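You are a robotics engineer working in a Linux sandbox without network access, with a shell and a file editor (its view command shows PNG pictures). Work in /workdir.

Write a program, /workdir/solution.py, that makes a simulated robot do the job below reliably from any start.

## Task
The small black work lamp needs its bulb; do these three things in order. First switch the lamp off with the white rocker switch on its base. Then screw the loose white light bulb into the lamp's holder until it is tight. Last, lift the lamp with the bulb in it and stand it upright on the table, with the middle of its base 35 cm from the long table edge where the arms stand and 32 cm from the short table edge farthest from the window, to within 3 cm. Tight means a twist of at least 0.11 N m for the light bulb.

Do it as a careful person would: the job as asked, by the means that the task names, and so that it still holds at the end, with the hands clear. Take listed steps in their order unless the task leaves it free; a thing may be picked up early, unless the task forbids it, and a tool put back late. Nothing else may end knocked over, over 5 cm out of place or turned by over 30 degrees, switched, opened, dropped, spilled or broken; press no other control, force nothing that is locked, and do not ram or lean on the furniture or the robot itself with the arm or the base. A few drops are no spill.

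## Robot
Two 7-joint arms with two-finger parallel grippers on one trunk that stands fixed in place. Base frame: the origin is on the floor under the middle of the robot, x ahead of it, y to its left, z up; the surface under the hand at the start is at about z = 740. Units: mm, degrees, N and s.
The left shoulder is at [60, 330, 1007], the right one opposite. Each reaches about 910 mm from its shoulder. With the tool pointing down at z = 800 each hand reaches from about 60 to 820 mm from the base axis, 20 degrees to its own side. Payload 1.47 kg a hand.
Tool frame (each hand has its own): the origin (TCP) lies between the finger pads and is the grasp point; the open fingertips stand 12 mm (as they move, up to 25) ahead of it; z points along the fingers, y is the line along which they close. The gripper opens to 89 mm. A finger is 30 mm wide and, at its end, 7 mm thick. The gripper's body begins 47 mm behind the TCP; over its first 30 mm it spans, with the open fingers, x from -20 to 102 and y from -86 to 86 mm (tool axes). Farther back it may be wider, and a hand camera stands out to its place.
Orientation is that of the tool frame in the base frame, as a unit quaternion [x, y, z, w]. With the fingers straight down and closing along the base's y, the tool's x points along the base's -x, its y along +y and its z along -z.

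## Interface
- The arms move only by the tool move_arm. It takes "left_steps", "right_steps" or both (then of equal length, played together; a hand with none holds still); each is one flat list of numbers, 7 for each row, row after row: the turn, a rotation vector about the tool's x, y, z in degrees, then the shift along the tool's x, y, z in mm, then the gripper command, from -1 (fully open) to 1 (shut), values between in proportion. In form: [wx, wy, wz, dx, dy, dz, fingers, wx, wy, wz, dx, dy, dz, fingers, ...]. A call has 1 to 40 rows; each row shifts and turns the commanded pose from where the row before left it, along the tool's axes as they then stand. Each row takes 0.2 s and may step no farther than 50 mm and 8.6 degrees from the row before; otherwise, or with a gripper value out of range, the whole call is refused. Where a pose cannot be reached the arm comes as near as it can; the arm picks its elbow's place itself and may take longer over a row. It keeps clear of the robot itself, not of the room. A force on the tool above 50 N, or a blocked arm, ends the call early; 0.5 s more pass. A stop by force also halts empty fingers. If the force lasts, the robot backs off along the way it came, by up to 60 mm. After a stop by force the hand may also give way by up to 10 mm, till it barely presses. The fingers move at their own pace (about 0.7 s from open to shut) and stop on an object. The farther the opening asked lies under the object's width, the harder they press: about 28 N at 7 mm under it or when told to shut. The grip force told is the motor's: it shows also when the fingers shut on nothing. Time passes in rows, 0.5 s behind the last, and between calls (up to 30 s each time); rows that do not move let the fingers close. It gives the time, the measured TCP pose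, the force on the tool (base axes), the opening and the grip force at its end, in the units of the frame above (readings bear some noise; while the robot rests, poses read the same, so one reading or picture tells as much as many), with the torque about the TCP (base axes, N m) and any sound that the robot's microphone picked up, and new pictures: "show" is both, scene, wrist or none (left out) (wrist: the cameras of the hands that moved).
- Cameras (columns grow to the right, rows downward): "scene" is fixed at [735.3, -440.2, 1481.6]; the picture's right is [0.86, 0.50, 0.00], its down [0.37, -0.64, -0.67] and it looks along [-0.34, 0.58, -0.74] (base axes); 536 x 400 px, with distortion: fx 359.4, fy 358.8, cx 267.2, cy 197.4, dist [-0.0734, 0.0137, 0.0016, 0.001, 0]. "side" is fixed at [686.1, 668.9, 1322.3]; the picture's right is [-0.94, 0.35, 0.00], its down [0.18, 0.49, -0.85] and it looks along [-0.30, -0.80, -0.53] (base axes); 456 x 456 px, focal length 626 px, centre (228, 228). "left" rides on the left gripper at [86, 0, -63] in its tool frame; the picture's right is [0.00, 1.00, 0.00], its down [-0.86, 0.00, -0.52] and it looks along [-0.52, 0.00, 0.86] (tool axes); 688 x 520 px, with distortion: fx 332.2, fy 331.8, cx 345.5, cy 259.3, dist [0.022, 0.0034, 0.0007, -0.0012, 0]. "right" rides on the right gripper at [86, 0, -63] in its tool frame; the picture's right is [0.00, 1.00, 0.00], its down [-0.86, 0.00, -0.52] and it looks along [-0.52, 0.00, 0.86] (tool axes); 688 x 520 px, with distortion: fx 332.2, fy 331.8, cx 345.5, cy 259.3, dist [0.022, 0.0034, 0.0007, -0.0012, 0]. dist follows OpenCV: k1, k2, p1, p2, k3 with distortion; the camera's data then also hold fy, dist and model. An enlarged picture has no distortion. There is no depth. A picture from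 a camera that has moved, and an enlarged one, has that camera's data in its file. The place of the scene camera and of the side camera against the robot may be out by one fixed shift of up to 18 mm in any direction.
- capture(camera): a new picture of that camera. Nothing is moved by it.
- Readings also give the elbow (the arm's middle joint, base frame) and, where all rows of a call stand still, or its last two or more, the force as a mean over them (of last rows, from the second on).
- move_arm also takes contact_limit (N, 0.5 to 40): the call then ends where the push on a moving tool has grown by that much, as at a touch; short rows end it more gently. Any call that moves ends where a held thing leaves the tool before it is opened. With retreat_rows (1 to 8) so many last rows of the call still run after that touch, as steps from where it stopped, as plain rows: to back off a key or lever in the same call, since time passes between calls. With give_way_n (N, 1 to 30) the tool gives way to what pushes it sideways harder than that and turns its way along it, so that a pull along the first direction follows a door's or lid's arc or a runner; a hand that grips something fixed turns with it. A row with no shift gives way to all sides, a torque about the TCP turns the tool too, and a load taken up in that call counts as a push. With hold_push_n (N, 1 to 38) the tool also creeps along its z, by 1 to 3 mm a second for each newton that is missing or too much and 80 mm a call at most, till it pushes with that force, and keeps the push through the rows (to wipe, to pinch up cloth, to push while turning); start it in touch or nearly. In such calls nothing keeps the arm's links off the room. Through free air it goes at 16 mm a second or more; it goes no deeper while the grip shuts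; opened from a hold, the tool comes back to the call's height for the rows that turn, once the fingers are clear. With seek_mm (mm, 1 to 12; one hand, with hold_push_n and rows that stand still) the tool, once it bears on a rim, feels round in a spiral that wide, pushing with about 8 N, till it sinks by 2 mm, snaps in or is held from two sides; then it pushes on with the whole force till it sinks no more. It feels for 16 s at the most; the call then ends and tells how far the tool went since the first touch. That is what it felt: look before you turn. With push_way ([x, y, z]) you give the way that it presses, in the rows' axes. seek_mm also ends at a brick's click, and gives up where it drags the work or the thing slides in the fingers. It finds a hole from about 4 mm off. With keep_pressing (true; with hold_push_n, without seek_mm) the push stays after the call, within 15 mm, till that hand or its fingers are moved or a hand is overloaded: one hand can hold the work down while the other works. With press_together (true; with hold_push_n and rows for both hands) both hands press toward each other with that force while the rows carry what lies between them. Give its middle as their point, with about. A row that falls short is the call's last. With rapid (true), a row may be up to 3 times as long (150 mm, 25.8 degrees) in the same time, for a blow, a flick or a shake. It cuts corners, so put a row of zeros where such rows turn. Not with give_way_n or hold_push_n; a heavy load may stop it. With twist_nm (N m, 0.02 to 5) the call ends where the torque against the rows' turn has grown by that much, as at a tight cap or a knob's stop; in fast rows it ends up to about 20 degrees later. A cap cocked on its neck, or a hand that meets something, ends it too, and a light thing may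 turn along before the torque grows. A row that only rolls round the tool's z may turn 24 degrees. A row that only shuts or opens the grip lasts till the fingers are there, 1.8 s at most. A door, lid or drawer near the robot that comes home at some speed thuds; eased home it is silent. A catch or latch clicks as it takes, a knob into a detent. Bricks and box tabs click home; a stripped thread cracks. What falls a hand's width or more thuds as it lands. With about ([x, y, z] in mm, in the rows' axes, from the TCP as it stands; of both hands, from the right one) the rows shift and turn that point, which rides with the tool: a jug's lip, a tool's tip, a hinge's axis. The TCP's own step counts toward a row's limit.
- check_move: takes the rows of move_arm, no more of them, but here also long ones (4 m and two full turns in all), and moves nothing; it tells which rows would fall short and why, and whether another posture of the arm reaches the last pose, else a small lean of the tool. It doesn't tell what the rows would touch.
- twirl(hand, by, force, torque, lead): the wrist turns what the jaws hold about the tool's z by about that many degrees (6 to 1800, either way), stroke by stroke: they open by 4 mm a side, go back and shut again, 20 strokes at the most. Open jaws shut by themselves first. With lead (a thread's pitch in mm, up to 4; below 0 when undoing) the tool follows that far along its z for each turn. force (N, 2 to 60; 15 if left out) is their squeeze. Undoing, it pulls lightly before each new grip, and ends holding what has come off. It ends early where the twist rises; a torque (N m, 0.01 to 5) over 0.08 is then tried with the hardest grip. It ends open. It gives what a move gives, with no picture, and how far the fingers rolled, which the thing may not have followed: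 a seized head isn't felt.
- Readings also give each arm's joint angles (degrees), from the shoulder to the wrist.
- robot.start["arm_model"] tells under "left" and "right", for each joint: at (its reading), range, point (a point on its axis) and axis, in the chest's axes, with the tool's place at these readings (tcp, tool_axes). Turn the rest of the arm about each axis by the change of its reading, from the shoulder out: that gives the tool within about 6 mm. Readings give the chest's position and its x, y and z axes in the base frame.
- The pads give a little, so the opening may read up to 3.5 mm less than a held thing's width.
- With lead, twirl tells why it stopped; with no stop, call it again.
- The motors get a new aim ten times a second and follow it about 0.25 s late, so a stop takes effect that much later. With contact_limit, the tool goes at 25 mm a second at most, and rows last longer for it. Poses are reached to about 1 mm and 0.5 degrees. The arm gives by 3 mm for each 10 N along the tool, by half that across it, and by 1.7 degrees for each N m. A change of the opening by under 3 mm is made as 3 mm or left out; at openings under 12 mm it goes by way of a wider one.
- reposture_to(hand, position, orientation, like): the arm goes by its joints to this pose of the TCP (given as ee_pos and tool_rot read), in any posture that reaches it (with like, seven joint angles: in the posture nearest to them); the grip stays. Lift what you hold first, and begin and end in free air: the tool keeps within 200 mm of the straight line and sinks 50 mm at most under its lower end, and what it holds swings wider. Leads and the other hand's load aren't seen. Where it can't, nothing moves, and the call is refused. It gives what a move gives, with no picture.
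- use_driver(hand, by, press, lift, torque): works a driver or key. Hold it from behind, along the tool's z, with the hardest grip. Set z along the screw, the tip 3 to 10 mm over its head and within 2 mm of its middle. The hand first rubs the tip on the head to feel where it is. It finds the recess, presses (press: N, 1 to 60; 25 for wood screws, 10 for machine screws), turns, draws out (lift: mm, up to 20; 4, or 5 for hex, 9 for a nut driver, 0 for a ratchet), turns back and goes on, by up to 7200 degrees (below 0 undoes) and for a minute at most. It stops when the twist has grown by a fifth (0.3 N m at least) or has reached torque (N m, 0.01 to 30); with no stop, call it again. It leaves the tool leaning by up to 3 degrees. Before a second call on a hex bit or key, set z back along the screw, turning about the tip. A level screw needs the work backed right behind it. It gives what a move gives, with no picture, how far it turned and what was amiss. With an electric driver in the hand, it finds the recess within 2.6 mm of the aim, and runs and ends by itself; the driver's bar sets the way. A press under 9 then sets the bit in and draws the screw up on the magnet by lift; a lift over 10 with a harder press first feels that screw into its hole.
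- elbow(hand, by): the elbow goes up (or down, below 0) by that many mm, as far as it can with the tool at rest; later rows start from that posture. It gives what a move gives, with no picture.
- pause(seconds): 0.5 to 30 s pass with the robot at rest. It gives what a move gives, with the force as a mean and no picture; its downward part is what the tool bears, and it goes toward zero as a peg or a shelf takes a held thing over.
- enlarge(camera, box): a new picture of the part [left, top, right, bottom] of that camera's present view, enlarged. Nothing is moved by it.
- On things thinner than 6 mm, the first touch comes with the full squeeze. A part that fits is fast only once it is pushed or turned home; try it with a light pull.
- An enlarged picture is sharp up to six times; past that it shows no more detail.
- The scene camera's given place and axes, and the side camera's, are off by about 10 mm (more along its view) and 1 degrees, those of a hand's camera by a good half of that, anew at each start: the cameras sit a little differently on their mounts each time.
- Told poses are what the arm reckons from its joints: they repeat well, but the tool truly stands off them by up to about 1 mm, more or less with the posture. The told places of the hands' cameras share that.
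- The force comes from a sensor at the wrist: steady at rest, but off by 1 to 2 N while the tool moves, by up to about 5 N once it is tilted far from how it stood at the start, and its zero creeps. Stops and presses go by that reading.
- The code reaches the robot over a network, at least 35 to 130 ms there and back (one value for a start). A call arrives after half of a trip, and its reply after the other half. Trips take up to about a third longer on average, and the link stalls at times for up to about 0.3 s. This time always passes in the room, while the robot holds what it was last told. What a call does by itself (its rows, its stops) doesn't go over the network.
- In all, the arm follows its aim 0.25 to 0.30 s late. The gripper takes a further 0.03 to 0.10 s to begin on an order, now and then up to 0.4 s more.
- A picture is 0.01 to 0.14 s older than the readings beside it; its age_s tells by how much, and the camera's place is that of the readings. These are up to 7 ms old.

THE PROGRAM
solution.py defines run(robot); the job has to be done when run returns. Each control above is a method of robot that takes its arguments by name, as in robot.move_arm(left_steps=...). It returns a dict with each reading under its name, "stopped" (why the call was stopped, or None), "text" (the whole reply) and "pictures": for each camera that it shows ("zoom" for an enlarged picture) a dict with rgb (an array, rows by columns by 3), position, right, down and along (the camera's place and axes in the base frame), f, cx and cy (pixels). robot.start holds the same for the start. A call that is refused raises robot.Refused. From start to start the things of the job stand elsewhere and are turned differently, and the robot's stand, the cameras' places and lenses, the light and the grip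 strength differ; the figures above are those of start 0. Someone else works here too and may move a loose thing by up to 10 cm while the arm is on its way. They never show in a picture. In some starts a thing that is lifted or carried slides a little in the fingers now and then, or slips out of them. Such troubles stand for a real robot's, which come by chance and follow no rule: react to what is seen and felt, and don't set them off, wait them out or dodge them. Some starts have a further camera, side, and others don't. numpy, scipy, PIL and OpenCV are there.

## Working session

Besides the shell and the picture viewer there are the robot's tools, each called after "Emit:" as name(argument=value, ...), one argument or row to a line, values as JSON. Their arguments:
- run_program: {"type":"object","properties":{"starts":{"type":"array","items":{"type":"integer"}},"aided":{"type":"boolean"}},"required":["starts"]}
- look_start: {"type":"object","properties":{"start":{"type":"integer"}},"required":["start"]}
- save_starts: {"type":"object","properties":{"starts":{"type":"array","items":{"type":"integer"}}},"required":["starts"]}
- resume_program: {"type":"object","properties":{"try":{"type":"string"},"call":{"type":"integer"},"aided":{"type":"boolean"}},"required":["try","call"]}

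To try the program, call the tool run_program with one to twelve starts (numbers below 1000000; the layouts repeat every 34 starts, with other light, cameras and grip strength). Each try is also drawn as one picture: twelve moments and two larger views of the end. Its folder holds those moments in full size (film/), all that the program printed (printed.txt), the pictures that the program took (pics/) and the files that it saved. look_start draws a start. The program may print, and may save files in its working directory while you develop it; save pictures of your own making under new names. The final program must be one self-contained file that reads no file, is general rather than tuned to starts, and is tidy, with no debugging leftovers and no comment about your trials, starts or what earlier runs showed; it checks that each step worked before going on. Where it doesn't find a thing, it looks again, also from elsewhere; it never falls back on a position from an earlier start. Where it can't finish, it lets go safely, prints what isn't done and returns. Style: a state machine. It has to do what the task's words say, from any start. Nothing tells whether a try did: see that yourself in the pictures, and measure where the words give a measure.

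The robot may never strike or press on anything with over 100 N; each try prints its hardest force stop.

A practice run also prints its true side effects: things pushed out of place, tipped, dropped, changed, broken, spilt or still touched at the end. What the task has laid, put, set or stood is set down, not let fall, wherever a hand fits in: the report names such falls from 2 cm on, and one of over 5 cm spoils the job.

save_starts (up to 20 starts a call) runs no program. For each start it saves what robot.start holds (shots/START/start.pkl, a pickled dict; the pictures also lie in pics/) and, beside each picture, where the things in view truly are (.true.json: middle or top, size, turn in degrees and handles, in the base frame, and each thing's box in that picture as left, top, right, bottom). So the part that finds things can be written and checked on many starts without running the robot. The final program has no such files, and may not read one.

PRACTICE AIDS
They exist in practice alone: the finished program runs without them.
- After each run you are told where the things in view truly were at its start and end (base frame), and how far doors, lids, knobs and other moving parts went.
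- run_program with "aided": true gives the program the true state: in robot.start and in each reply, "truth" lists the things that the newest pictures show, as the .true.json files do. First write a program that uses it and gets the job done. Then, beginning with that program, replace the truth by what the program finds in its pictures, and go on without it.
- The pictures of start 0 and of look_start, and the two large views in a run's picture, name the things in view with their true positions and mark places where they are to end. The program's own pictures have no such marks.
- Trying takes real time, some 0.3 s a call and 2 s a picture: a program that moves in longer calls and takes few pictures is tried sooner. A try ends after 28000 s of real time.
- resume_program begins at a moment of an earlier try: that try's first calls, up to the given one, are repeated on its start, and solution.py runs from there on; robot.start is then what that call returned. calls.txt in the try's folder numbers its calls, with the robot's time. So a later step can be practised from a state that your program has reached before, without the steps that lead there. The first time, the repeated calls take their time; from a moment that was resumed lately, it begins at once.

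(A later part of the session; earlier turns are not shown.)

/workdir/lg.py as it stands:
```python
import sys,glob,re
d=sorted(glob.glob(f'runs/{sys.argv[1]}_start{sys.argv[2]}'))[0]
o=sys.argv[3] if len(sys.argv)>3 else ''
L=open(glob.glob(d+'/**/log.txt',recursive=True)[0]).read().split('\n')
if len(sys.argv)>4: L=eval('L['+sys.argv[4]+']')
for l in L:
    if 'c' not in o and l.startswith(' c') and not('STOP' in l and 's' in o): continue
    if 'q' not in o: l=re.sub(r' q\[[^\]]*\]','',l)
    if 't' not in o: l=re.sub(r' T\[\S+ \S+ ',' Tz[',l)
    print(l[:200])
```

```bash
cd /workdir; python lg.py 015 3 c 46:190
```

```text
  option left lean20 side160 cam222 None gaps [119 5 15] cpu12
 c36 move_ l n2 t76 [557.1 64.8 791.2] F[0.1 -0.1 0.1] Tz[0.000] w0.0 
 c37 move_ l n1 t77 [556.2 65.8 791.2] F[0.1 -0.1 -0.2] Tz[0.000] w0.0 
 c38 move_ l n11 conta=14.00 t79 [555.7 64.8 780.8] F[-0.6 0.6 1.4] Tz[-0.010] w0.0 STOP stopped in row 11 (left hand): the force on the tool changed by as much as was asked; the commanded pose now l 
  TRUTH switch -10.0
 c39 move_ l n3 t80 [556.9 67.1 821.6] F[0.3 0.0 -0.3] Tz[-0.020] w0.0 
== check_switch cpu12
 c40 move_ l n7 t83 [600.5 28.9 913.9] F[-0.3 0.1 -0.3] Tz[0.000] w88.8 
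  option left lean9 side270 cam270 None gaps [99 77 160] cpu12
  fit LAMP [599.0 89.5 739.9] ax[0.0 -0.1] sup0.91/204 pic 13
  obs lamp [599.1 89.4 740.0] mount [-1.3 -5.8 -3.2]
  rocker [201.00 0.32]
== pick_bulb cpu14
 c43 move_ l n4 t87 [592.5 -74.1 889.9] F[0.0 0.3 0.7] Tz[-0.020] w72.0 
  option left lean20 side240 cam240 (20, np.int64(270), 120) gaps [98 10 56] cpu15
  fit BULB [599.9 -48.8 817.0] ax[0.4 0.3] sup0.93/122 pic 14
  obs bulb [599.3 -49.5 818.3] mount [-1.3 -5.0 -3.5]
 c45 move_ l n2 t89 [590.0 -63.4 859.8] F[0.0 -0.1 0.3] Tz[-0.010] w72.0 
 c46 move_ l n1 t90 [592.0 -62.8 859.7] F[0.2 0.0 -0.2] Tz[0.000] w72.0 
 c47 move_ l n1 t91 [591.5 -63.0 861.6] F[0.5 0.1 -0.3] Tz[0.000] w72.0 
 c48 move_ l n4 t92 [599.5 -49.3 818.3] F[0.1 0.4 -0.1] Tz[-0.020] w72.0 
 c49 move_ l n1 t94 [599.5 -49.1 818.3] F[-0.1 0.2 0.2] Tz[-0.040] w53.6 
  TRUTH light bulb [600.0, -49.0, 792.0] yaw -90.0 tilt 1
 c50 move_ l n7 t96 [599.2 -49.4 943.3] F[0.0 -0.2 -0.9] Tz[-0.010] w53.6 
  TRUTH light bulb [599.0, -49.0, 917.0] yaw -90.0 tilt 1
== insert_bulb cpu16
  fit BULB [600.6 -46.7 943.8] ax[0.7 0.9] sup0.89/113 pic 15
 c52 move_ l n12 t100 [403.2 89.1 1049.7] F[0.0 -0.1 -0.4] Tz[-0.010] w53.6 
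  TRUTH light bulb [403.0, 89.0, 1024.0] yaw -90.0 tilt 1
 c53 repos l n0 t102 [442.6 157.0 1049.6] F[0.4 0.0 -0.4] Tz[0.000] w53.6 
  TRUTH light bulb [443.0, 158.0, 1024.0] yaw -60.0 tilt 1
 c54 move_ l n10 t105 [598.7 87.3 942.0] F[-0.2 -0.2 0.0] Tz[-0.030] w53.6 
  TRUTH light bulb [599.0, 88.0, 916.0] yaw -60.0 tilt 1
  option left lean21 side271 cam270 (20, np.int64(270), 120) gaps [110 32 133] cpu17
 c55 move_ l n2 t106 [599.2 87.3 925.0] F[-0.1 0.4 -0.1] Tz[-0.020] w53.6 
  TRUTH light bulb [599.0, 88.0, 899.0] yaw -60.0 tilt 1
 c56 move_ l n1 t106 [599.5 85.6 925.1] F[0.3 0.1 0.0] Tz[0.000] w53.6 
  TRUTH light bulb [600.0, 86.0, 899.0] yaw -60.0 tilt 1
 c57 move_ l n1 t107 [598.7 86.5 925.1] F[0.2 0.1 0.0] Tz[0.000] w53.6 
  fit BULB [598.6 89.1 925.3] ax[-0.4 0.5] sup0.94/114 pic 16
  fit LAMP [598.8 89.6 741.0] ax[-0.0 0.3] sup0.87/178 pic 16
 c59 move_ l n1 t108 [599.0 88.1 925.2] F[0.2 -0.2 -0.7] Tz[-0.010] w53.6 
  TRUTH light bulb [599.0, 89.0, 899.0] yaw -60.0 tilt 1
 c60 move_ l n1 t109 [598.7 86.8 924.6] F[-0.1 -0.4 -0.3] Tz[-0.030] w53.6 
 c61 move_ l n1 t110 [598.8 88.4 924.9] F[0.1 -0.3 -0.5] Tz[-0.010] w53.6 
  fit BULB [598.6 91.0 925.0] ax[-0.0 0.2] sup0.89/114 pic 17
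  fit LAMP [598.6 89.4 741.0] ax[0.1 0.3] sup0.85/178 pic 17
 c63 move_ l n1 t111 [599.0 86.8 924.9] F[0.0 -0.4 -0.4] Tz[-0.010] w53.6 
 c64 move_ l n1 t112 [599.1 87.3 925.8] F[0.1 0.0 -0.3] Tz[-0.010] w53.6 
 c65 move_ l n1 t113 [599.0 87.2 924.6] F[0.0 -0.1 -0.5] Tz[-0.010] w53.6 
  TRUTH light bulb [599.0, 88.0, 898.0] yaw -60.0 tilt 1
  fit BULB [598.9 89.9 924.7] ax[0.0 0.2] sup0.96/113 pic 18
  fit LAMP [598.7 89.7 741.1] ax[0.0 0.3] sup0.83/177 pic 18
 c67 move_ l n16 conta=6.00 t117 [598.9 88.6 901.1] F[-0.3 0.9 0.2] Tz[-0.010] w53.6 STOP stopped in row 15 (left hand): the force on the tool changed by as much as was asked; the commanded pose now l
  TRUTH light bulb [599.0, 89.0, 875.0] yaw -60.0 tilt 0
== screw_bulb cpu18
 c68 move_ l n20 twist=0.08 t123 [596.0 92.3 900.0] F[-0.8 -1.7 0.0] Tz[0.000] w53.6 
  TRUTH work lamp [596.0, 92.0, 790.0] yaw -73.0 tilt 0
  TRUTH light bulb [596.0, 92.0, 874.0] yaw 180.0 tilt 0
 c69 pause l n0 t124 [596.3 92.7 900.1] F[-1.2 -1.8 0.2] Tz[-0.010] w53.6 
 c70 pause l n0 t125 [596.3 92.7 900.2] F[-1.2 -1.7 0.2] Tz[-0.010] w53.6 
 c71 move_ l n1 t126 [596.8 92.8 899.5] F[0.1 -0.3 -0.3] Tz[0.000] w71.5 
 c72 pause l n0 t127 [596.8 92.7 899.5] F[0.2 -0.3 -0.2] Tz[0.000] w71.5 
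 c73 move_ l n15 t131 [597.9 91.1 900.5] F[0.2 -0.2 -0.1] Tz[-0.010] w72.0 
 c74 move_ l n1 t132 [598.9 91.8 899.9] F[0.3 0.1 -0.1] Tz[0.010] w71.5 
 c75 move_ l n1 t133 [599.1 91.9 900.4] F[0.1 -0.1 -0.5] Tz[-0.020] w72.0 
 c76 pause l n0 t134 [598.8 92.0 900.0] F[-0.2 -0.1 -0.4] Tz[-0.020] w71.5 
 c77 move_ l n1 t135 [599.1 91.2 900.3] F[-0.3 -0.1 -0.4] Tz[0.000] w54.0 
  TRUTH work lamp [597.0, 92.0, 791.0] yaw -73.0 tilt 1
  TRUTH light bulb [599.0, 92.0, 874.0] yaw 180.0 tilt 1
 c78 move_ l n8 conta=5.00 t137 [599.1 90.8 900.3] F[-0.3 0.0 -0.4] Tz[0.000] w54.0 STOP stopped in row 5 (left hand): the force on the tool changed by as much as was asked; the commanded pose now li
 c79 move_ l n20 twist=0.08 t141 [599.4 92.3 899.2] F[-0.6 1.9 2.1] Tz[0.000] w54.0 
  TRUTH work lamp [600.0, 94.0, 791.0] yaw -80.0 tilt 1
  TRUTH light bulb [600.0, 92.0, 873.0] yaw 60.0 tilt 1
 c80 pause l n0 t142 [599.4 92.3 899.2] F[-0.4 1.6 2.2] Tz[0.010] w54.0 
 c81 pause l n0 t144 [599.4 92.3 899.2] F[-0.3 1.7 2.3] Tz[0.010] w54.0 
 c82 move_ l n1 t144 [599.8 91.7 898.6] F[0.1 -0.1 -0.5] Tz[-0.010] w72.0 
  TRUTH work lamp [599.0, 95.0, 790.0] yaw -80.0 tilt 0
  TRUTH light bulb [599.0, 95.0, 873.0] yaw 60.0 tilt 0
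 c83 pause l n0 t146 [599.8 91.7 898.7] F[0.2 -0.1 -0.5] Tz[0.000] w72.0 
 c84 move_ l n15 t149 [599.5 91.4 898.6] F[0.2 -0.1 0.2] Tz[0.000] w72.0 
 c85 move_ l n1 t150 [599.4 93.0 898.7] F[0.3 0.2 -0.1] Tz[0.010] w72.0 
 c86 move_ l n1 t151 [599.8 91.9 899.7] F[0.3 0.1 -0.2] Tz[0.000] w72.0 
 c87 pause l n0 t152 [599.8 92.0 899.6] F[0.2 0.1 -0.3] Tz[0.000] w72.0 
 c88 move_ l n1 t154 [599.4 91.8 899.7] F[-0.7 0.3 2.1] Tz[0.010] w53.6 
 c89 move_ l n8 conta=5.00 t155 [599.4 91.9 899.7] F[0.1 0.0 0.2] Tz[0.010] w53.6 STOP stopped in row 6 (left hand): the force on the tool changed by as much as was asked; the commanded pose now li
 c90 move_ l n20 twist=0.08 t160 [599.1 92.1 898.9] F[-1.7 2.1 2.6] Tz[0.020] w53.6 
  TRUTH work lamp [601.0, 92.0, 791.0] yaw -79.0 tilt 1
  TRUTH light bulb [602.0, 91.0, 872.0] yaw -60.0 tilt 1
 c91 pause l n0 t161 [599.2 92.1 898.9] F[-1.7 1.9 2.6] Tz[0.020] w53.6 
 c92 pause l n0 t162 [599.3 92.1 898.9] F[-1.5 2.0 2.5] Tz[0.020] w53.6 
 c93 move_ l n1 t163 [599.8 92.0 897.6] F[0.0 -0.2 -0.5] Tz[0.010] w72.0 
  TRUTH work lamp [601.0, 92.0, 790.0] yaw -79.0 tilt 0
  TRUTH light bulb [601.0, 92.0, 871.0] yaw -60.0 tilt 0
 c94 pause l n0 t164 [599.9 92.1 897.8] F[0.0 -0.2 -0.4] Tz[0.010] w72.0 
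 c95 move_ l n16 t168 [600.2 91.7 897.6] F[0.1 0.2 -0.2] Tz[0.000] w72.0 
 c96 move_ l n1 t169 [598.8 92.8 897.9] F[0.0 0.2 -0.4] Tz[0.000] w72.0 
 c97 move_ l n1 t170 [599.6 92.1 897.8] F[0.0 0.2 -0.7] Tz[0.000] w72.0 
 c98 pause l n0 t171 [599.6 92.1 897.8] F[0.1 0.3 -0.7] Tz[0.000] w72.0 
 c99 move_ l n1 t172 [599.8 91.9 898.2] F[1.5 1.4 -0.1] Tz[0.000] w53.6 
 c100 move_ l n8 conta=5.00 t174 [600.2 92.2 897.9] F[1.0 0.8 0.2] Tz[0.000] w53.6 STOP stopped in row 5 (left hand): the force on the tool changed by as much as was asked; the commanded pose now li
  TRUTH work lamp [601.0, 93.0, 790.0] yaw -78.0 tilt 0
 c101 move_ l n20 twist=0.08 t179 [599.5 91.4 896.7] F[-0.4 -1.2 2.8] Tz[0.000] w53.6 
  TRUTH work lamp [600.0, 91.0, 790.0] yaw -81.0 tilt 0
  TRUTH light bulb [600.0, 91.0, 870.0] yaw 180.0 tilt 0
 c102 pause l n0 t180 [599.5 91.4 896.7] F[-0.3 -0.9 2.6] Tz[-0.040] w53.6 
 c103 pause l n0 t181 [599.5 91.4 896.6] F[-0.3 -0.9 2.7] Tz[-0.040] w53.6 
 c104 move_ l n1 t182 [599.9 92.5 895.9] F[-0.4 -0.3 -0.3] Tz[0.020] w72.0 
 c105 pause l n0 t183 [600.0 92.4 896.1] F[-0.3 -0.3 -0.2] Tz[0.010] w72.0 
 c106 move_ l n15 t187 [598.8 90.7 896.5] F[0.0 0.4 -0.2] Tz[-0.020] w72.0 
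 c107 move_ l n1 t187 [599.7 91.8 896.6] F[-0.1 0.0 -0.1] Tz[-0.020] w72.0 
 c108 move_ l n1 t188 [599.8 91.4 897.5] F[-0.4 -0.5 -0.3] Tz[-0.030] w72.0 
 c109 pause l n0 t189 [599.8 91.5 897.5] F[-0.4 0.1 -0.4] Tz[-0.040] w72.0 
 c110 move_ l n1 t191 [599.6 91.4 897.7] F[-0.8 0.6 2.0] Tz[-0.040] w54.0 
 c111 move_ l n8 conta=5.00 t193 [599.6 91.4 897.7] F[-0.1 0.4 0.1] Tz[-0.030] w54.0 STOP stopped in row 5 (left hand): the force on the tool changed by as much as was asked; the commanded pose now li
 c112 move_ l n20 twist=0.08 t197 [599.8 90.6 896.4] F[-1.0 -1.9 2.8] Tz[0.020] w54.0 
  TRUTH light bulb [599.0, 91.0, 869.0] yaw 60.0 tilt 0
 c113 pause l n0 t198 [599.8 90.6 896.4] F[-1.1 -1.6 2.5] Tz[0.020] w54.0 
 c114 pause l n0 t200 [599.8 90.6 896.4] F[-1.0 -1.7 2.4] Tz[0.030] w54.0 
 c115 move_ l n1 t201 [600.2 91.3 895.4] F[0.4 -0.1 -0.3] Tz[-0.020] w72.0 
 c116 pause l n0 t202 [600.2 91.3 895.4] F[0.3 0.0 -0.2] Tz[-0.020] w72.0 
 c117 move_ l n16 t206 [600.8 91.4 896.3] F[0.3 0.2 -0.4] Tz[-0.010] w72.0 
 c118 move_ l n1 t206 [599.6 90.6 894.8] F[0.2 0.2 -0.2] Tz[0.000] w72.0 
 c119 move_ l n1 t207 [599.5 90.3 895.5] F[-0.2 0.3 -0.4] Tz[-0.030] w72.0 
 c120 pause l n0 t208 [599.5 90.2 895.6] F[-0.1 0.1 -0.4] Tz[-0.030] w72.0 
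 c121 move_ l n1 t210 [599.5 90.1 895.7] F[-1.2 -1.1 -0.5] Tz[0.010] w53.6 
 c122 move_ l n8 conta=5.00 t212 [599.3 89.8 895.6] F[-0.5 -0.5 -0.2] Tz[0.010] w53.6 STOP stopped in row 5 (left hand): the force on the tool changed by as much as was asked; the commanded pose now l
 c123 move_ l n20 twist=0.08 t217 [599.9 91.8 894.5] F[-1.0 -0.9 -0.5] Tz[-0.030] w53.6 STOP stopped in row 20 (left hand): the torque grew by the amount asked; the commanded pose is now the measured 
  TRUTH work lamp [600.0, 92.0, 790.0] yaw -87.0 tilt 0
  TRUTH light bulb [601.0, 92.0, 868.0] yaw -57.0 tilt 0
 c124 pause l n0 t218 [600.3 91.9 894.5] F[-1.5 -1.4 -0.5] Tz[-0.020] w53.6 
 c125 pause l n0 t219 [600.3 91.9 894.5] F[-1.7 -1.3 -0.6] Tz[-0.020] w53.6 
 c126 move_ l n1 t220 [601.1 92.5 894.6] F[-0.2 0.1 -0.4] Tz[-0.010] w72.0 
 c127 pause l n0 t221 [601.0 92.4 894.5] F[-0.1 0.1 -0.5] Tz[-0.010] w72.0 
 c128 move_ l n15 t224 [599.9 91.9 894.0] F[0.0 0.1 -0.7] Tz[-0.010] w72.0 
 c129 move_ l n1 t225 [600.5 91.2 895.2] F[0.3 0.1 -0.2] Tz[-0.010] w72.0 
 c130 move_ l n1 t226 [600.2 92.6 894.0] F[0.1 0.0 0.0] Tz[-0.010] w72.0 
 c131 pause l n0 t227 [600.3 92.6 894.0] F[0.1 0.0 0.1] Tz[-0.010] w72.0 
 c132 move_ l n1 t229 [600.4 92.7 894.5] F[1.9 1.7 2.5] Tz[0.020] w53.6 
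 c133 move_ l n8 conta=5.00 t231 [600.6 92.9 894.4] F[0.9 0.7 0.5] Tz[0.010] w53.6 STOP stopped in row 5 (left hand): the force on the tool changed by as much as was asked; the commanded pose now li
 c134 move_ l n20 twist=0.08 t233 [599.5 92.6 894.4] F[0.0 -0.4 0.2] Tz[-0.020] w53.6 STOP stopped in row 6 (left hand): the torque grew by the amount asked; the commanded pose is now the measured one
  TRUTH work lamp [599.0, 92.0, 790.0] yaw -104.0 tilt 0
  TRUTH light bulb [599.0, 92.0, 868.0] yaw -86.0 tilt 0
 c135 pause l n0 t234 [599.5 92.5 894.4] F[-0.1 0.0 0.1] Tz[-0.020] w53.6 
```

View /workdir/runs/015_start3/film.png

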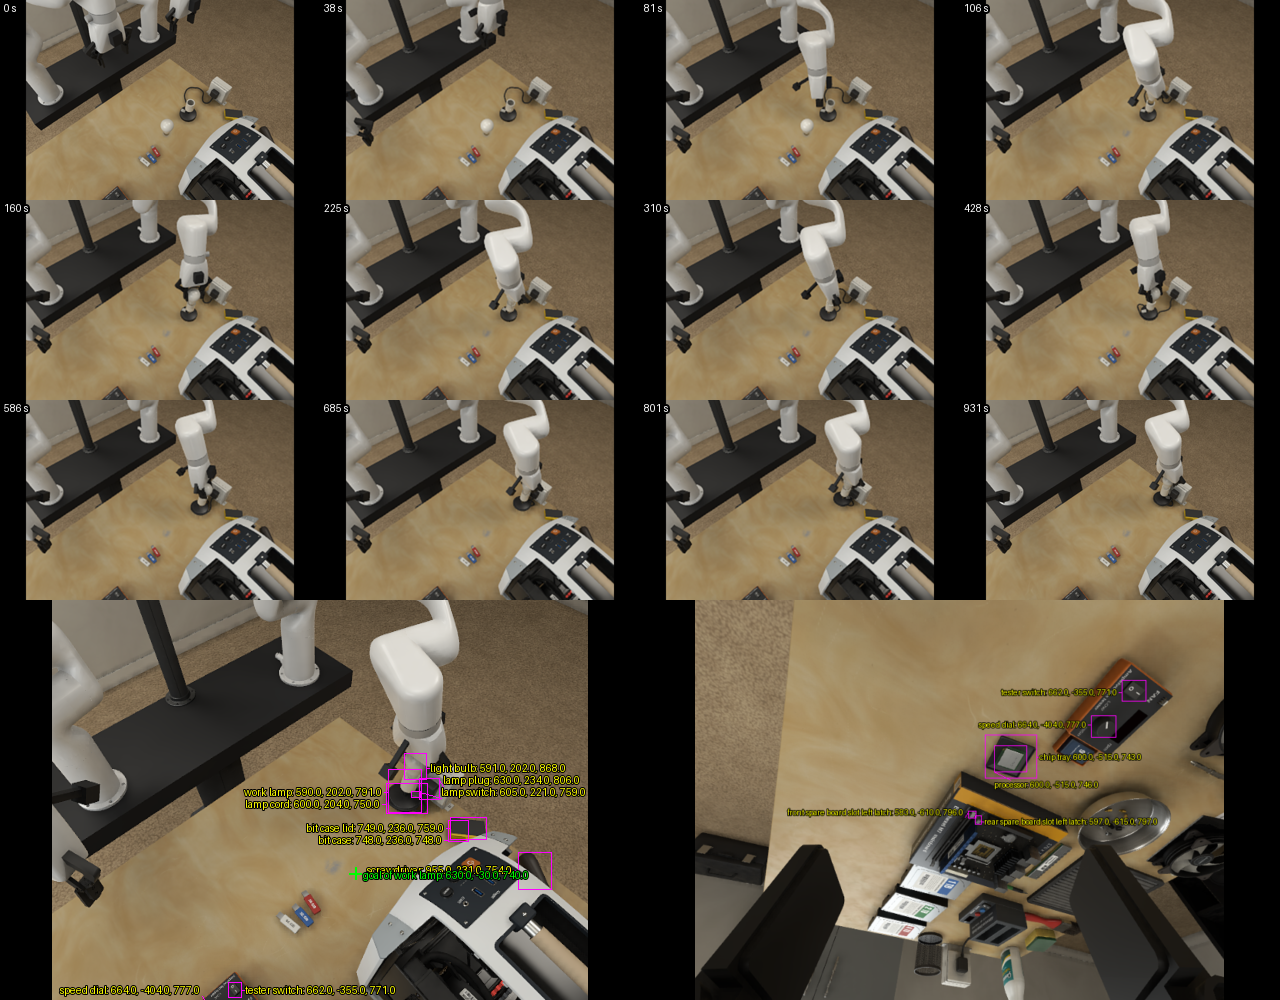

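```bash
cd /workdir; grep -a "STOP" runs/015_start3/log.txt | sed 's/.*STOP//' | sed 's/row [0-9]*/row N/' | sort | uniq -c; grep -a "move_ l n1[0-9]* twist\|move_ l n20 twist" runs/015_start3/log.txt | sed -n '8,14p' | cut -c1-120; ls runs/011_start3 runs/010_start3; tail -45 runs/011_start3/log.txt | cut -c1-150; grep -a -m2 -i "commanded" runs/015_start3/calls.txt | cut -c1-400
```

```text
      1  stopped in row N (left hand): the force on the tool changed by as much as was asked; the commanded pose now l
      1  stopped in row N (left hand): the force on the tool changed by as much as was asked; the commanded pose now l heard=click
     33  stopped in row N (left hand): the force on the tool changed by as much as was asked; the commanded pose now li
    183  stopped in row N (left hand): the torque grew by the amount asked; the commanded pose is now the measured one
 c145 move_ l n20 twist=0.08 t245 [598.9 91.3 894.4] F[1.0 -1.2 -0.3] T[0.070 0.110 0.050] w53.6 q[18 36 18 80 -28 78 -4
 c147 move_ l n20 twist=0.08 t251 [598.6 92.3 894.2] F[-0.7 0.0 -0.1] T[0.060 0.010 0.020] w53.6 q[16 32 20 87 -31 72 -5
 c158 move_ l n20 twist=0.08 t263 [598.3 92.3 894.5] F[0.5 -0.1 0.0] T[0.080 -0.100 0.000] w53.2 q[18 36 18 80 -27 79 -4
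 c169 move_ l n20 twist=0.08 t275 [598.0 91.7 895.3] F[0.6 -1.1 0.4] T[-0.020 0.100 0.070] w53.6 q[18 36 18 80 -27 78 -5
 c180 move_ l n20 twist=0.08 t287 [598.5 91.2 895.1] F[-0.5 -0.8 0.7] T[0.020 0.010 -0.010] w53.6 q[16 33 19 86 -30 73 -
 c191 move_ l n20 twist=0.08 t299 [597.7 90.0 894.9] F[0.6 -1.4 0.1] T[-0.030 0.000 0.030] w53.6 q[18 36 17 80 -27 78 -4
 c193 move_ l n20 twist=0.10 t307 [598.0 90.6 894.9] F[0.2 0.3 -0.2] T[0.000 0.030 0.030] w53.6 q[15 30 20 92 -33 67 -68
runs/010_start3:
calls.txt
film
film.png
pics
printed.txt
solution.py

runs/011_start3:
calls.txt
film
film.png
pics
pics.pkl
printed.txt
solution.pytail: cannot open 'runs/011_start3/log.txt' for reading: No such file or directory
```

```bash
cd /workdir; cut -c1-170 runs/010_start3/printed.txt | tail -40; echo; cut -c1-170 runs/011_start3/printed.txt | head -40; grep -a -n "heard" runs/015_start3/log.txt | cut -c1-60; head -c 600 runs/015_start3/calls.txt
```

```text
      {'work lamp': ([600.0, 88.0, 790.0], -75.0, 0), 'light bulb': ([600.0, 88.0, 868.0], -90.0, 0)} ['taken']
move_arm right {} t 120.8 [601.0, 88.7, 949.2] F [0.1, 0.3, -0.8] T [-0.03, 0.02, -0.01] w 88.8 0.1 q [41.4, 50.8, -8.6, 45.1, 6.7, 84.5, -145.2]   {"right joints allow a
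move_arm right {} t 122.6 [449.7, 0.5, 1000.3] F [-0.1, 0.0, 0.1] T [0.0, -0.02, 0.0] w 88.8 0.1 q [51.6, 6.8, -11.9, 103.5, 1.5, 69.7, -141.0]   {"right joints allow a t
   goal [ 450.    0. 1000.] err [-0.3  0.5  0.3] ang 0.28
170 every row is in reach
190 every row is in reach
210 every row is in reach
230 every row is in reach
250 right hand would fall short: row 3, 4, 5 (row 3: joint 7 at its end (1 is at the shoulder); short by 5.0 mm and 2.0 degrees; another posture of the arm reaches the la
270 right hand would fall short: row 4, 5, 6, 7 (row 4: joint 7 at its end (1 is at the shoulder); short by 51.0 mm and 27.0 degrees; another posture of the arm reaches t
move_arm right {} t 127.5 [530.2, 2.1, 877.7] F [0.3, 1.1, 0.0] T [-0.09, 0.04, -0.02] w 88.8 0.1 q [-41.5, 50.0, 70.8, 123.2, -142.8, 13.2, -89.3]   {"right joints allow
   goal [529.29   3.74 878.  ] err [ 0.91 -1.64 -0.3 ] ang 0.5
move_arm right {} t 128.6 [528.9, 4.6, 817.7] F [0.0, 0.6, -0.2] T [-0.03, -0.01, -0.02] w 88.8 0.0 q [-38.9, 61.0, 66.8, 122.0, -153.0, 18.2, -88.4]   {"right joints all
   goal [529.29   3.74 818.  ] err [-0.39  0.86 -0.3 ] ang 0.37
move_arm right {'contact_limit': 5} t 133.9 [599.6, 88.2, 818.5] F [0.1, 0.0, 0.1] T [-0.01, 0.02, 0.04] w 88.8 0.1 q [-17.7, 64.4, 58.2, 98.8, -139.4, 13.8, -96.9]   {"r
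   goal [600.  88. 818.] err [-0.4  0.2  0.5] ang 0.3
Traceback (most recent call last):
  File "solution.py", line 87, in run
    shot('side',lamp,120)
    ~~~~^^^^^^^^^^^^^^^^^
  File "solution.py", line 74, in shot
    b.call('enlarge',camera=c,box=[int(u[0]-half),int(u[1]-half),int(u[0]+half),int(u[1]+half)])
    ~~~~~~^^^^^^^^^^^^^^^^^^^^^^^^^^^^^^^^^^^^^^^^^^^^^^^^^^^^^^^^^^^^^^^^^^^^^^^^^^^^^^^^^^^^^^
  File "solution.py", line 46, in call
    r=getattr(s.robot,name)(**kw)
Refused: 502 is not a number from 0 to 456

      {'work lamp': ([600.0, 88.0, 790.0], -75.0, 0), 'light bulb': ([600.0, 88.0, 868.0], -90.0, 0)} ['taken']
move_arm right {} t 120.8 [601.0, 88.7, 949.2] F [0.1, 0.3, -0.8] T [-0.03, 0.02, -0.01] w 88.8 0.1 q [41.4, 50.8, -8.6, 45.1, 6.7, 84.5, -145.2]   {"right joints allow a
move_arm right {} t 122.6 [449.7, 0.5, 1000.3] F [-0.1, 0.0, 0.1] T [0.0, -0.02, 0.0] w 88.8 0.1 q [51.6, 6.8, -11.9, 103.5, 1.5, 69.7, -141.0]   {"right joints allow a t
   goal [ 450.    0. 1000.] err [-0.3  0.5  0.3] ang 0.28
move_arm right {} t 127.0 [530.0, 2.4, 878.1] F [0.1, 0.4, -0.2] T [-0.01, 0.0, 0.01] w 88.8 0.1 q [-41.5, 49.9, 70.7, 123.1, -141.9, 13.0, -90.1]   {"right joints allow 
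   goal [529.29   3.74 878.  ] err [ 0.71 -1.34  0.1 ] ang 0.48
move_arm right {} t 128.1 [529.1, 4.2, 817.6] F [-0.2, 0.6, 0.2] T [-0.06, 0.0, -0.03] w 88.8 0.0 q [-39.2, 61.3, 67.1, 122.6, -153.2, 19.2, -88.7]   {"right joints allow
   goal [529.29   3.74 818.  ] err [-0.19  0.46 -0.4 ] ang 0.38
move_arm right {'contact_limit': 5} t 133.4 [599.1, 88.6, 817.4] F [0.0, 0.4, -0.1] T [-0.03, 0.0, -0.01] w 88.8 0.1 q [-17.5, 64.4, 58.0, 98.6, -140.4, 13.5, -95.6]   {"
   goal [600.  88. 818.] err [-0.9  0.6 -0.6] ang 0.15
move_arm right {} t 135.0 [599.7, 88.3, 818.4] F [0.6, -1.4, 0.7] T [-0.09, 0.18, 0.04] w 36.4 28.2 q [-17.6, 64.3, 58.0, 98.5, -140.3, 13.5, -95.6]   {"right joints allo
pause right {'seconds': 1} t 136.6 [599.3, 88.3, 818.4] F [-1.4, 0.2, 0.1] T [-0.08, -0.14, -0.05] w 36.4 28.6 q [-17.6, 64.3, 58.0, 98.6, -140.2, 13.4, -95.7]   {}
move_arm right {} t 138.0 [600.1, 87.9, 842.6] F [0.1, 0.3, -6.5] T [-0.01, -0.01, 0.03] w 36.4 27.2 q [-17.1, 59.7, 57.0, 99.1, -135.4, 11.3, -96.6]   {"right joints all
   goal [600.  88. 843.] err [ 0.1 -0.1 -0.4] ang 0.24
pause right {'seconds': 1} t 139.6 [600.2, 88.1, 843.1] F [0.2, 0.2, -6.4] T [0.0, -0.01, 0.04] w 36.4 27.8 q [-17.1, 59.7, 57.1, 99.1, -135.4, 11.3, -96.6]   {}
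      {'work lamp': ([600.0, 88.0, 815.0], -75.0, 0), 'light bulb': ([600.0, 88.0, 892.0], -89.0, 0)} []
move_arm right {} t 141.2 [607.0, 58.0, 843.3] F [-0.6, 0.7, -6.5] T [-0.03, -0.04, -0.03] w 36.4 27.9 q [-22.4, 58.1, 61.5, 106.4, -138.1, 22.9, -89.1]   {"right joints 
   goal [607.5  58.5 843. ] err [-0.5 -0.5  0.3] ang 0.29
pause right {'seconds': 0.5} t 142.3 [607.1, 58.1, 843.0] F [-0.3, 0.5, -6.2] T [-0.03, -0.02, 0.01] w 36.4 27.5 q [-22.4, 58.2, 61.5, 106.3, -138.2, 22.9, -89.1]   {}
      {'work lamp': ([607.0, 58.0, 815.0], -85.0, 1), 'light bulb': ([607.0, 59.0, 893.0], -99.0, 1)} []
move_arm right {} t 143.7 [614.6, 29.7, 842.8] F [-0.3, 0.7, -6.0] T [-0.07, 0.01, -0.01] w 36.4 28.1 q [-24.8, 55.4, 63.1, 111.3, -137.9, 32.4, -80.7]   {"right joints a
   goal [615.  29. 843.] err [-0.4  0.7 -0.2] ang 0.45
pause right {'seconds': 0.5} t 144.8 [614.9, 29.3, 842.5] F [-0.4, 0.5, -6.2] T [-0.03, -0.01, 0.02] w 36.4 28.0 q [-24.8, 55.5, 63.0, 111.2, -138.0, 32.3, -80.7]   {}
      {'work lamp': ([614.0, 29.0, 815.0], -95.0, 0), 'light bulb': ([615.0, 29.0, 892.0], -110.0, 0)} []
move_arm right {} t 146.2 [622.5, -0.7, 843.4] F [-0.3, 0.7, -6.3] T [-0.04, -0.01, 0.01] w 36.4 28.0 q [-26.6, 53.2, 64.3, 114.9, -135.3, 40.8, -75.7]   {"right joints a
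   goal [622.5  -0.5 843. ] err [ 0.  -0.2  0.4] ang 0.25
pause right {'seconds': 0.5} t 147.3 [622.6, -0.7, 843.2] F [-0.5, 0.7, -6.3] T [-0.04, -0.02, 0.0] w 36.4 28.2 q [-26.6, 53.2, 64.3, 114.8, -135.3, 40.8, -75.7]   {}
      {'work lamp': ([622.0, -1.0, 815.0], -105.0, 0), 'light bulb': ([622.0, 0.0, 893.0], -119.0, 0)} []
move_arm right {} t 148.7 [629.6, -29.9, 842.8] F [-0.3, 0.9, -6.0] T [-0.05, 0.02, 0.0] w 36.4 27.7 q [-26.8, 51.5, 65.0, 117.2, -131.7, 49.9, -70.4]   {"right joints al
   goal [630. -30. 843.] err [-0.4  0.1 -0.2] ang 0.33
pause right {'seconds': 0.5} t 149.8 [630.0, -29.9, 843.2] F [-0.4, 0.9, -6.2] T [-0.05, 0.0, 0.0] w 36.4 28.0 q [-26.9, 51.4, 65.0, 117.1, -131.6, 49.8, -70.5]   {}
      {'work lamp': ([629.0, -30.0, 815.0], -115.0, 0), 'light bulb': ([629.0, -30.0, 893.0], -130.0, 0)} []
move_arm right {'contact_limit': 5} t 152.7 [629.5, -29.3, 818.3] F [-0.1, 1.3, -3.4] T [-0.06, 0.0, 0.02] w 36.4 27.9 q [-24.9, 53.7, 62.1, 116.5, -135.5, 50.1, -67.9] S
   goal [630. -30. 813.] err [-0.5  0.7  5.3] ang 0.17
pause right {'seconds': 0.5} t 153.7 [629.4, -29.4, 818.3] F [-0.7, 1.0, -4.0] T [-0.02, -0.02, 0.03] w 36.4 28.0 q [-25.0, 53.7, 62.1, 116.5, -135.5, 50.1, -68.0]   {}
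      {'work lamp': ([629.0, -29.0, 790.0], -115.0, 0), 'light bulb': ([629.0, -29.0, 868.0], -129.0, 0)} []
move_arm right {} t 155.1 [630.3, -29.9, 818.6] F [-0.1, 0.5, -0.3] T [-0.03, -0.05, -0.04] w 88.8 0.1 q [-24.9, 53.6, 62.0, 116.4, -135.4, 50.0, -68.0]   {"right joints 
move_arm right {} t 157.0 [516.5, -50.1, 818.3] F [0.2, 0.6, -0.1] T [-0.04, 0.0, -0.03] w 88.8 0.1 q [-33.5, 42.9, 70.7, 138.9, -135.4, 57.2, -55.5]   {"right joints all
   goal [517.06 -49.91 818.  ] err [-0.56 -0.19  0.3 ] ang 0.26
      {'work lamp': ([629.0, -29.0, 790.0], -115.0, 0), 'light bulb': ([629.0, -29.0, 868.0], -129.0, 0)} ['taken']
50: c38 move_ l n11 conta=14.00 t79 [555.7 64.8 780.8] F[-0.
1 1.9 s move_arm
2 2.0 s capture
3 3.7 s move_arm
4 3.8 s capture
5 5.8 s move_arm
6 5.9 s capture
7 7.8 s move_arm
8 7.9 s capture
9 10.6 s move_arm
10 12.9 s move_arm
11 13.9 s move_arm
12 20.1 s reposture_to
13 21.9 s move_arm
14 21.9 s capture
15 22.1 s enlarge
16 25.6 s move_arm
17 31.8 s reposture_to
18 33.6 s move_arm
19 33.6 s capture
20 33.8 s enlarge
21 37.5 s move_arm
22 39.8 s move_arm
23 40.8 s move_arm
24 47.2 s reposture_to
25 49.6 s move_arm
26 49.6 s capture
27 49.7 s enlarge
28 53.6 s move_arm
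29 59.8 s reposture_to
30 62.2 s move_arm
31 62.2 s capture
32 62.4 s enlarge
33 67
```

```bash
cd /workdir; for r in 007 008; do echo == $r; grep -a -v "goal" runs/${r}_start3/printed.txt | sed -E 's/ q \[[^]]*\]//; s/\{"right joints.*//; s/move_arm right/m/' | cut -c1-150 | tail -32; done; grep -a -h -o "the commanded pose now l.*" runs/0*/printed.txt | head -2 | cut -c1-300
```

```text
== 007
Traceback (most recent call last):
  File "solution.py", line 70, in run
    r=R.play([[0,0,10,0,0,2,1]]+[[0,0,0,0,0,0,1]]*3)
  File "solution.py", line 31, in play
    r=s.b.call('move_arm',**{s.n+'_steps':[float(x) for q in rows[:40] for x in q]},**kw); rows=rows[40:]
  File "solution.py", line 46, in call
    r=getattr(s.robot,name)(**kw)
Refused: row 1 steps farther than a row can; nothing moved
== 008
m {} t 143.3 [600.2, 90.1, 885.8] F [-0.2, -0.1, 8.7] T [-0.03, 0.03, 0.36] w 53.6 27.6   
      {'work lamp': ([599.0, 91.0, 790.0], -93.0, 0), 'light bulb': ([599.0, 91.0, 868.0], -113.0, 0)} []
m {} t 144.7 [600.1, 89.9, 885.7] F [-0.4, 0.3, 8.5] T [-0.04, 0.01, 0.27] w 53.6 28.1   
      {'work lamp': ([599.0, 90.0, 790.0], -95.0, 0), 'light bulb': ([599.0, 90.0, 868.0], -115.0, 0)} []
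m {} t 146.3 [600.0, 90.6, 885.5] F [-0.7, 0.2, 9.9] T [-0.03, -0.01, 0.38] w 53.6 27.8   
      {'work lamp': ([599.0, 91.0, 790.0], -98.0, 0), 'light bulb': ([599.0, 91.0, 868.0], -118.0, 0)} []
m {} t 147.9 [599.9, 90.9, 885.4] F [-1.0, -0.3, 11.4] T [-0.06, 0.01, 0.41] w 53.6 27.4   
      {'work lamp': ([599.0, 91.0, 790.0], -100.0, 0), 'light bulb': ([599.0, 91.0, 868.0], -121.0, 0)} []
m {} t 149.5 [600.2, 91.4, 885.4] F [-1.6, 0.3, 12.3] T [-0.04, 0.02, 0.38] w 53.6 27.6   
      {'work lamp': ([599.0, 92.0, 790.0], -103.0, 0), 'light bulb': ([599.0, 92.0, 868.0], -123.0, 0)} []
m {} t 151.2 [600.3, 91.5, 885.2] F [-1.8, 0.2, 13.5] T [0.06, -0.1, 0.39] w 53.6 28.0   
      {'work lamp': ([599.0, 92.0, 790.0], -105.0, 0), 'light bulb': ([599.0, 92.0, 868.0], -126.0, 0)} []
m {} t 152.8 [600.3, 91.8, 885.0] F [-1.9, 0.4, 14.8] T [-0.02, -0.04, 0.42] w 53.6 28.1   
      {'work lamp': ([599.0, 93.0, 790.0], -108.0, 0), 'light bulb': ([599.0, 93.0, 868.0], -128.0, 0)} []
m {} t 154.4 [600.5, 92.2, 884.6] F [-1.1, 1.1, 14.5] T [-0.05, -0.01, 0.41] w 53.6 28.0   
      {'work lamp': ([599.0, 93.0, 790.0], -110.0, 0), 'light bulb': ([599.0, 93.0, 868.0], -130.0, 0)} []
m {} t 156.0 [601.1, 92.1, 883.2] F [0.7, 2.7, 14.4] T [-0.01, -0.04, 0.42] w 55.6 26.1   
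      {'work lamp': ([600.0, 93.0, 790.0], -113.0, 0), 'light bulb': ([600.0, 93.0, 868.0], -133.0, 0)} []
m {} t 157.6 [601.5, 91.3, 879.4] F [2.8, 2.6, 10.4] T [-0.06, 0.04, 0.11] w 58.4 24.4   
      {'work lamp': ([600.0, 92.0, 790.0], -115.0, 0), 'light bulb': ([600.0, 92.0, 868.0], -135.0, 0)} []
m {} t 159.0 [601.6, 91.3, 879.4] F [2.7, 2.5, 10.3] T [-0.04, 0.04, 0.08] w 58.4 24.0   
      {'work lamp': ([600.0, 92.0, 790.0], -115.0, 0), 'light bulb': ([600.0, 92.0, 868.0], -135.0, 0)} []
m {} t 160.4 [601.3, 91.4, 879.2] F [1.8, 2.7, 10.9] T [-0.14, 0.02, -0.07] w 58.4 24.4   
      {'work lamp': ([600.0, 92.0, 790.0], -114.0, 0), 'light bulb': ([600.0, 92.0, 868.0], -134.0, 0)} []
m {} t 161.8 [601.3, 91.4, 879.2] F [1.0, 2.1, 10.8] T [0.01, -0.02, -0.18] w 58.4 23.6   
      {'work lamp': ([600.0, 92.0, 790.0], -114.0, 0), 'light bulb': ([600.0, 92.0, 868.0], -134.0, 0)} []
m {} t 163.3 [601.1, 91.4, 879.0] F [1.6, 2.5, 10.8] T [-0.04, 0.07, -0.11] w 58.4 24.0   
      {'work lamp': ([600.0, 92.0, 790.0], -114.0, 0), 'light bulb': ([600.0, 92.0, 868.0], -134.0, 0)} []
m {} t 164.7 [600.8, 91.2, 878.9] F [0.7, 2.4, 10.9] T [-0.12, -0.03, -0.12] w 58.0 24.2   
      {'work lamp': ([599.0, 92.0, 790.0], -113.0, 0), 'light bulb': ([599.0, 92.0, 868.0], -133.0, 0)} []
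m {} t 166.1 [600.7, 91.2, 878.9] F [0.8, 2.2, 10.7] T [0.02, -0.02, -0.19] w 58.0 23.9   
      {'work lamp': ([599.0, 92.0, 790.0], -113.0, 0), 'light bulb': ([599.0, 92.0, 868.0], -133.0, 0)} []
the commanded pose now lies on the row's line, as far along as the tool got {"right joints allow a turn about the tool's z of": [330.0, -30.0], 'stopped in row 9 (right hand)': "the force on the tool changed by as much as was asked; the commanded pose now lies on the row's line, as far along as the 
the commanded pose now lies on the row's line, as far along as the tool got
```

```bash
cd /workdir; python vf.py 015 3 13,14,15,18 2 560
```

```text
(no output)
```

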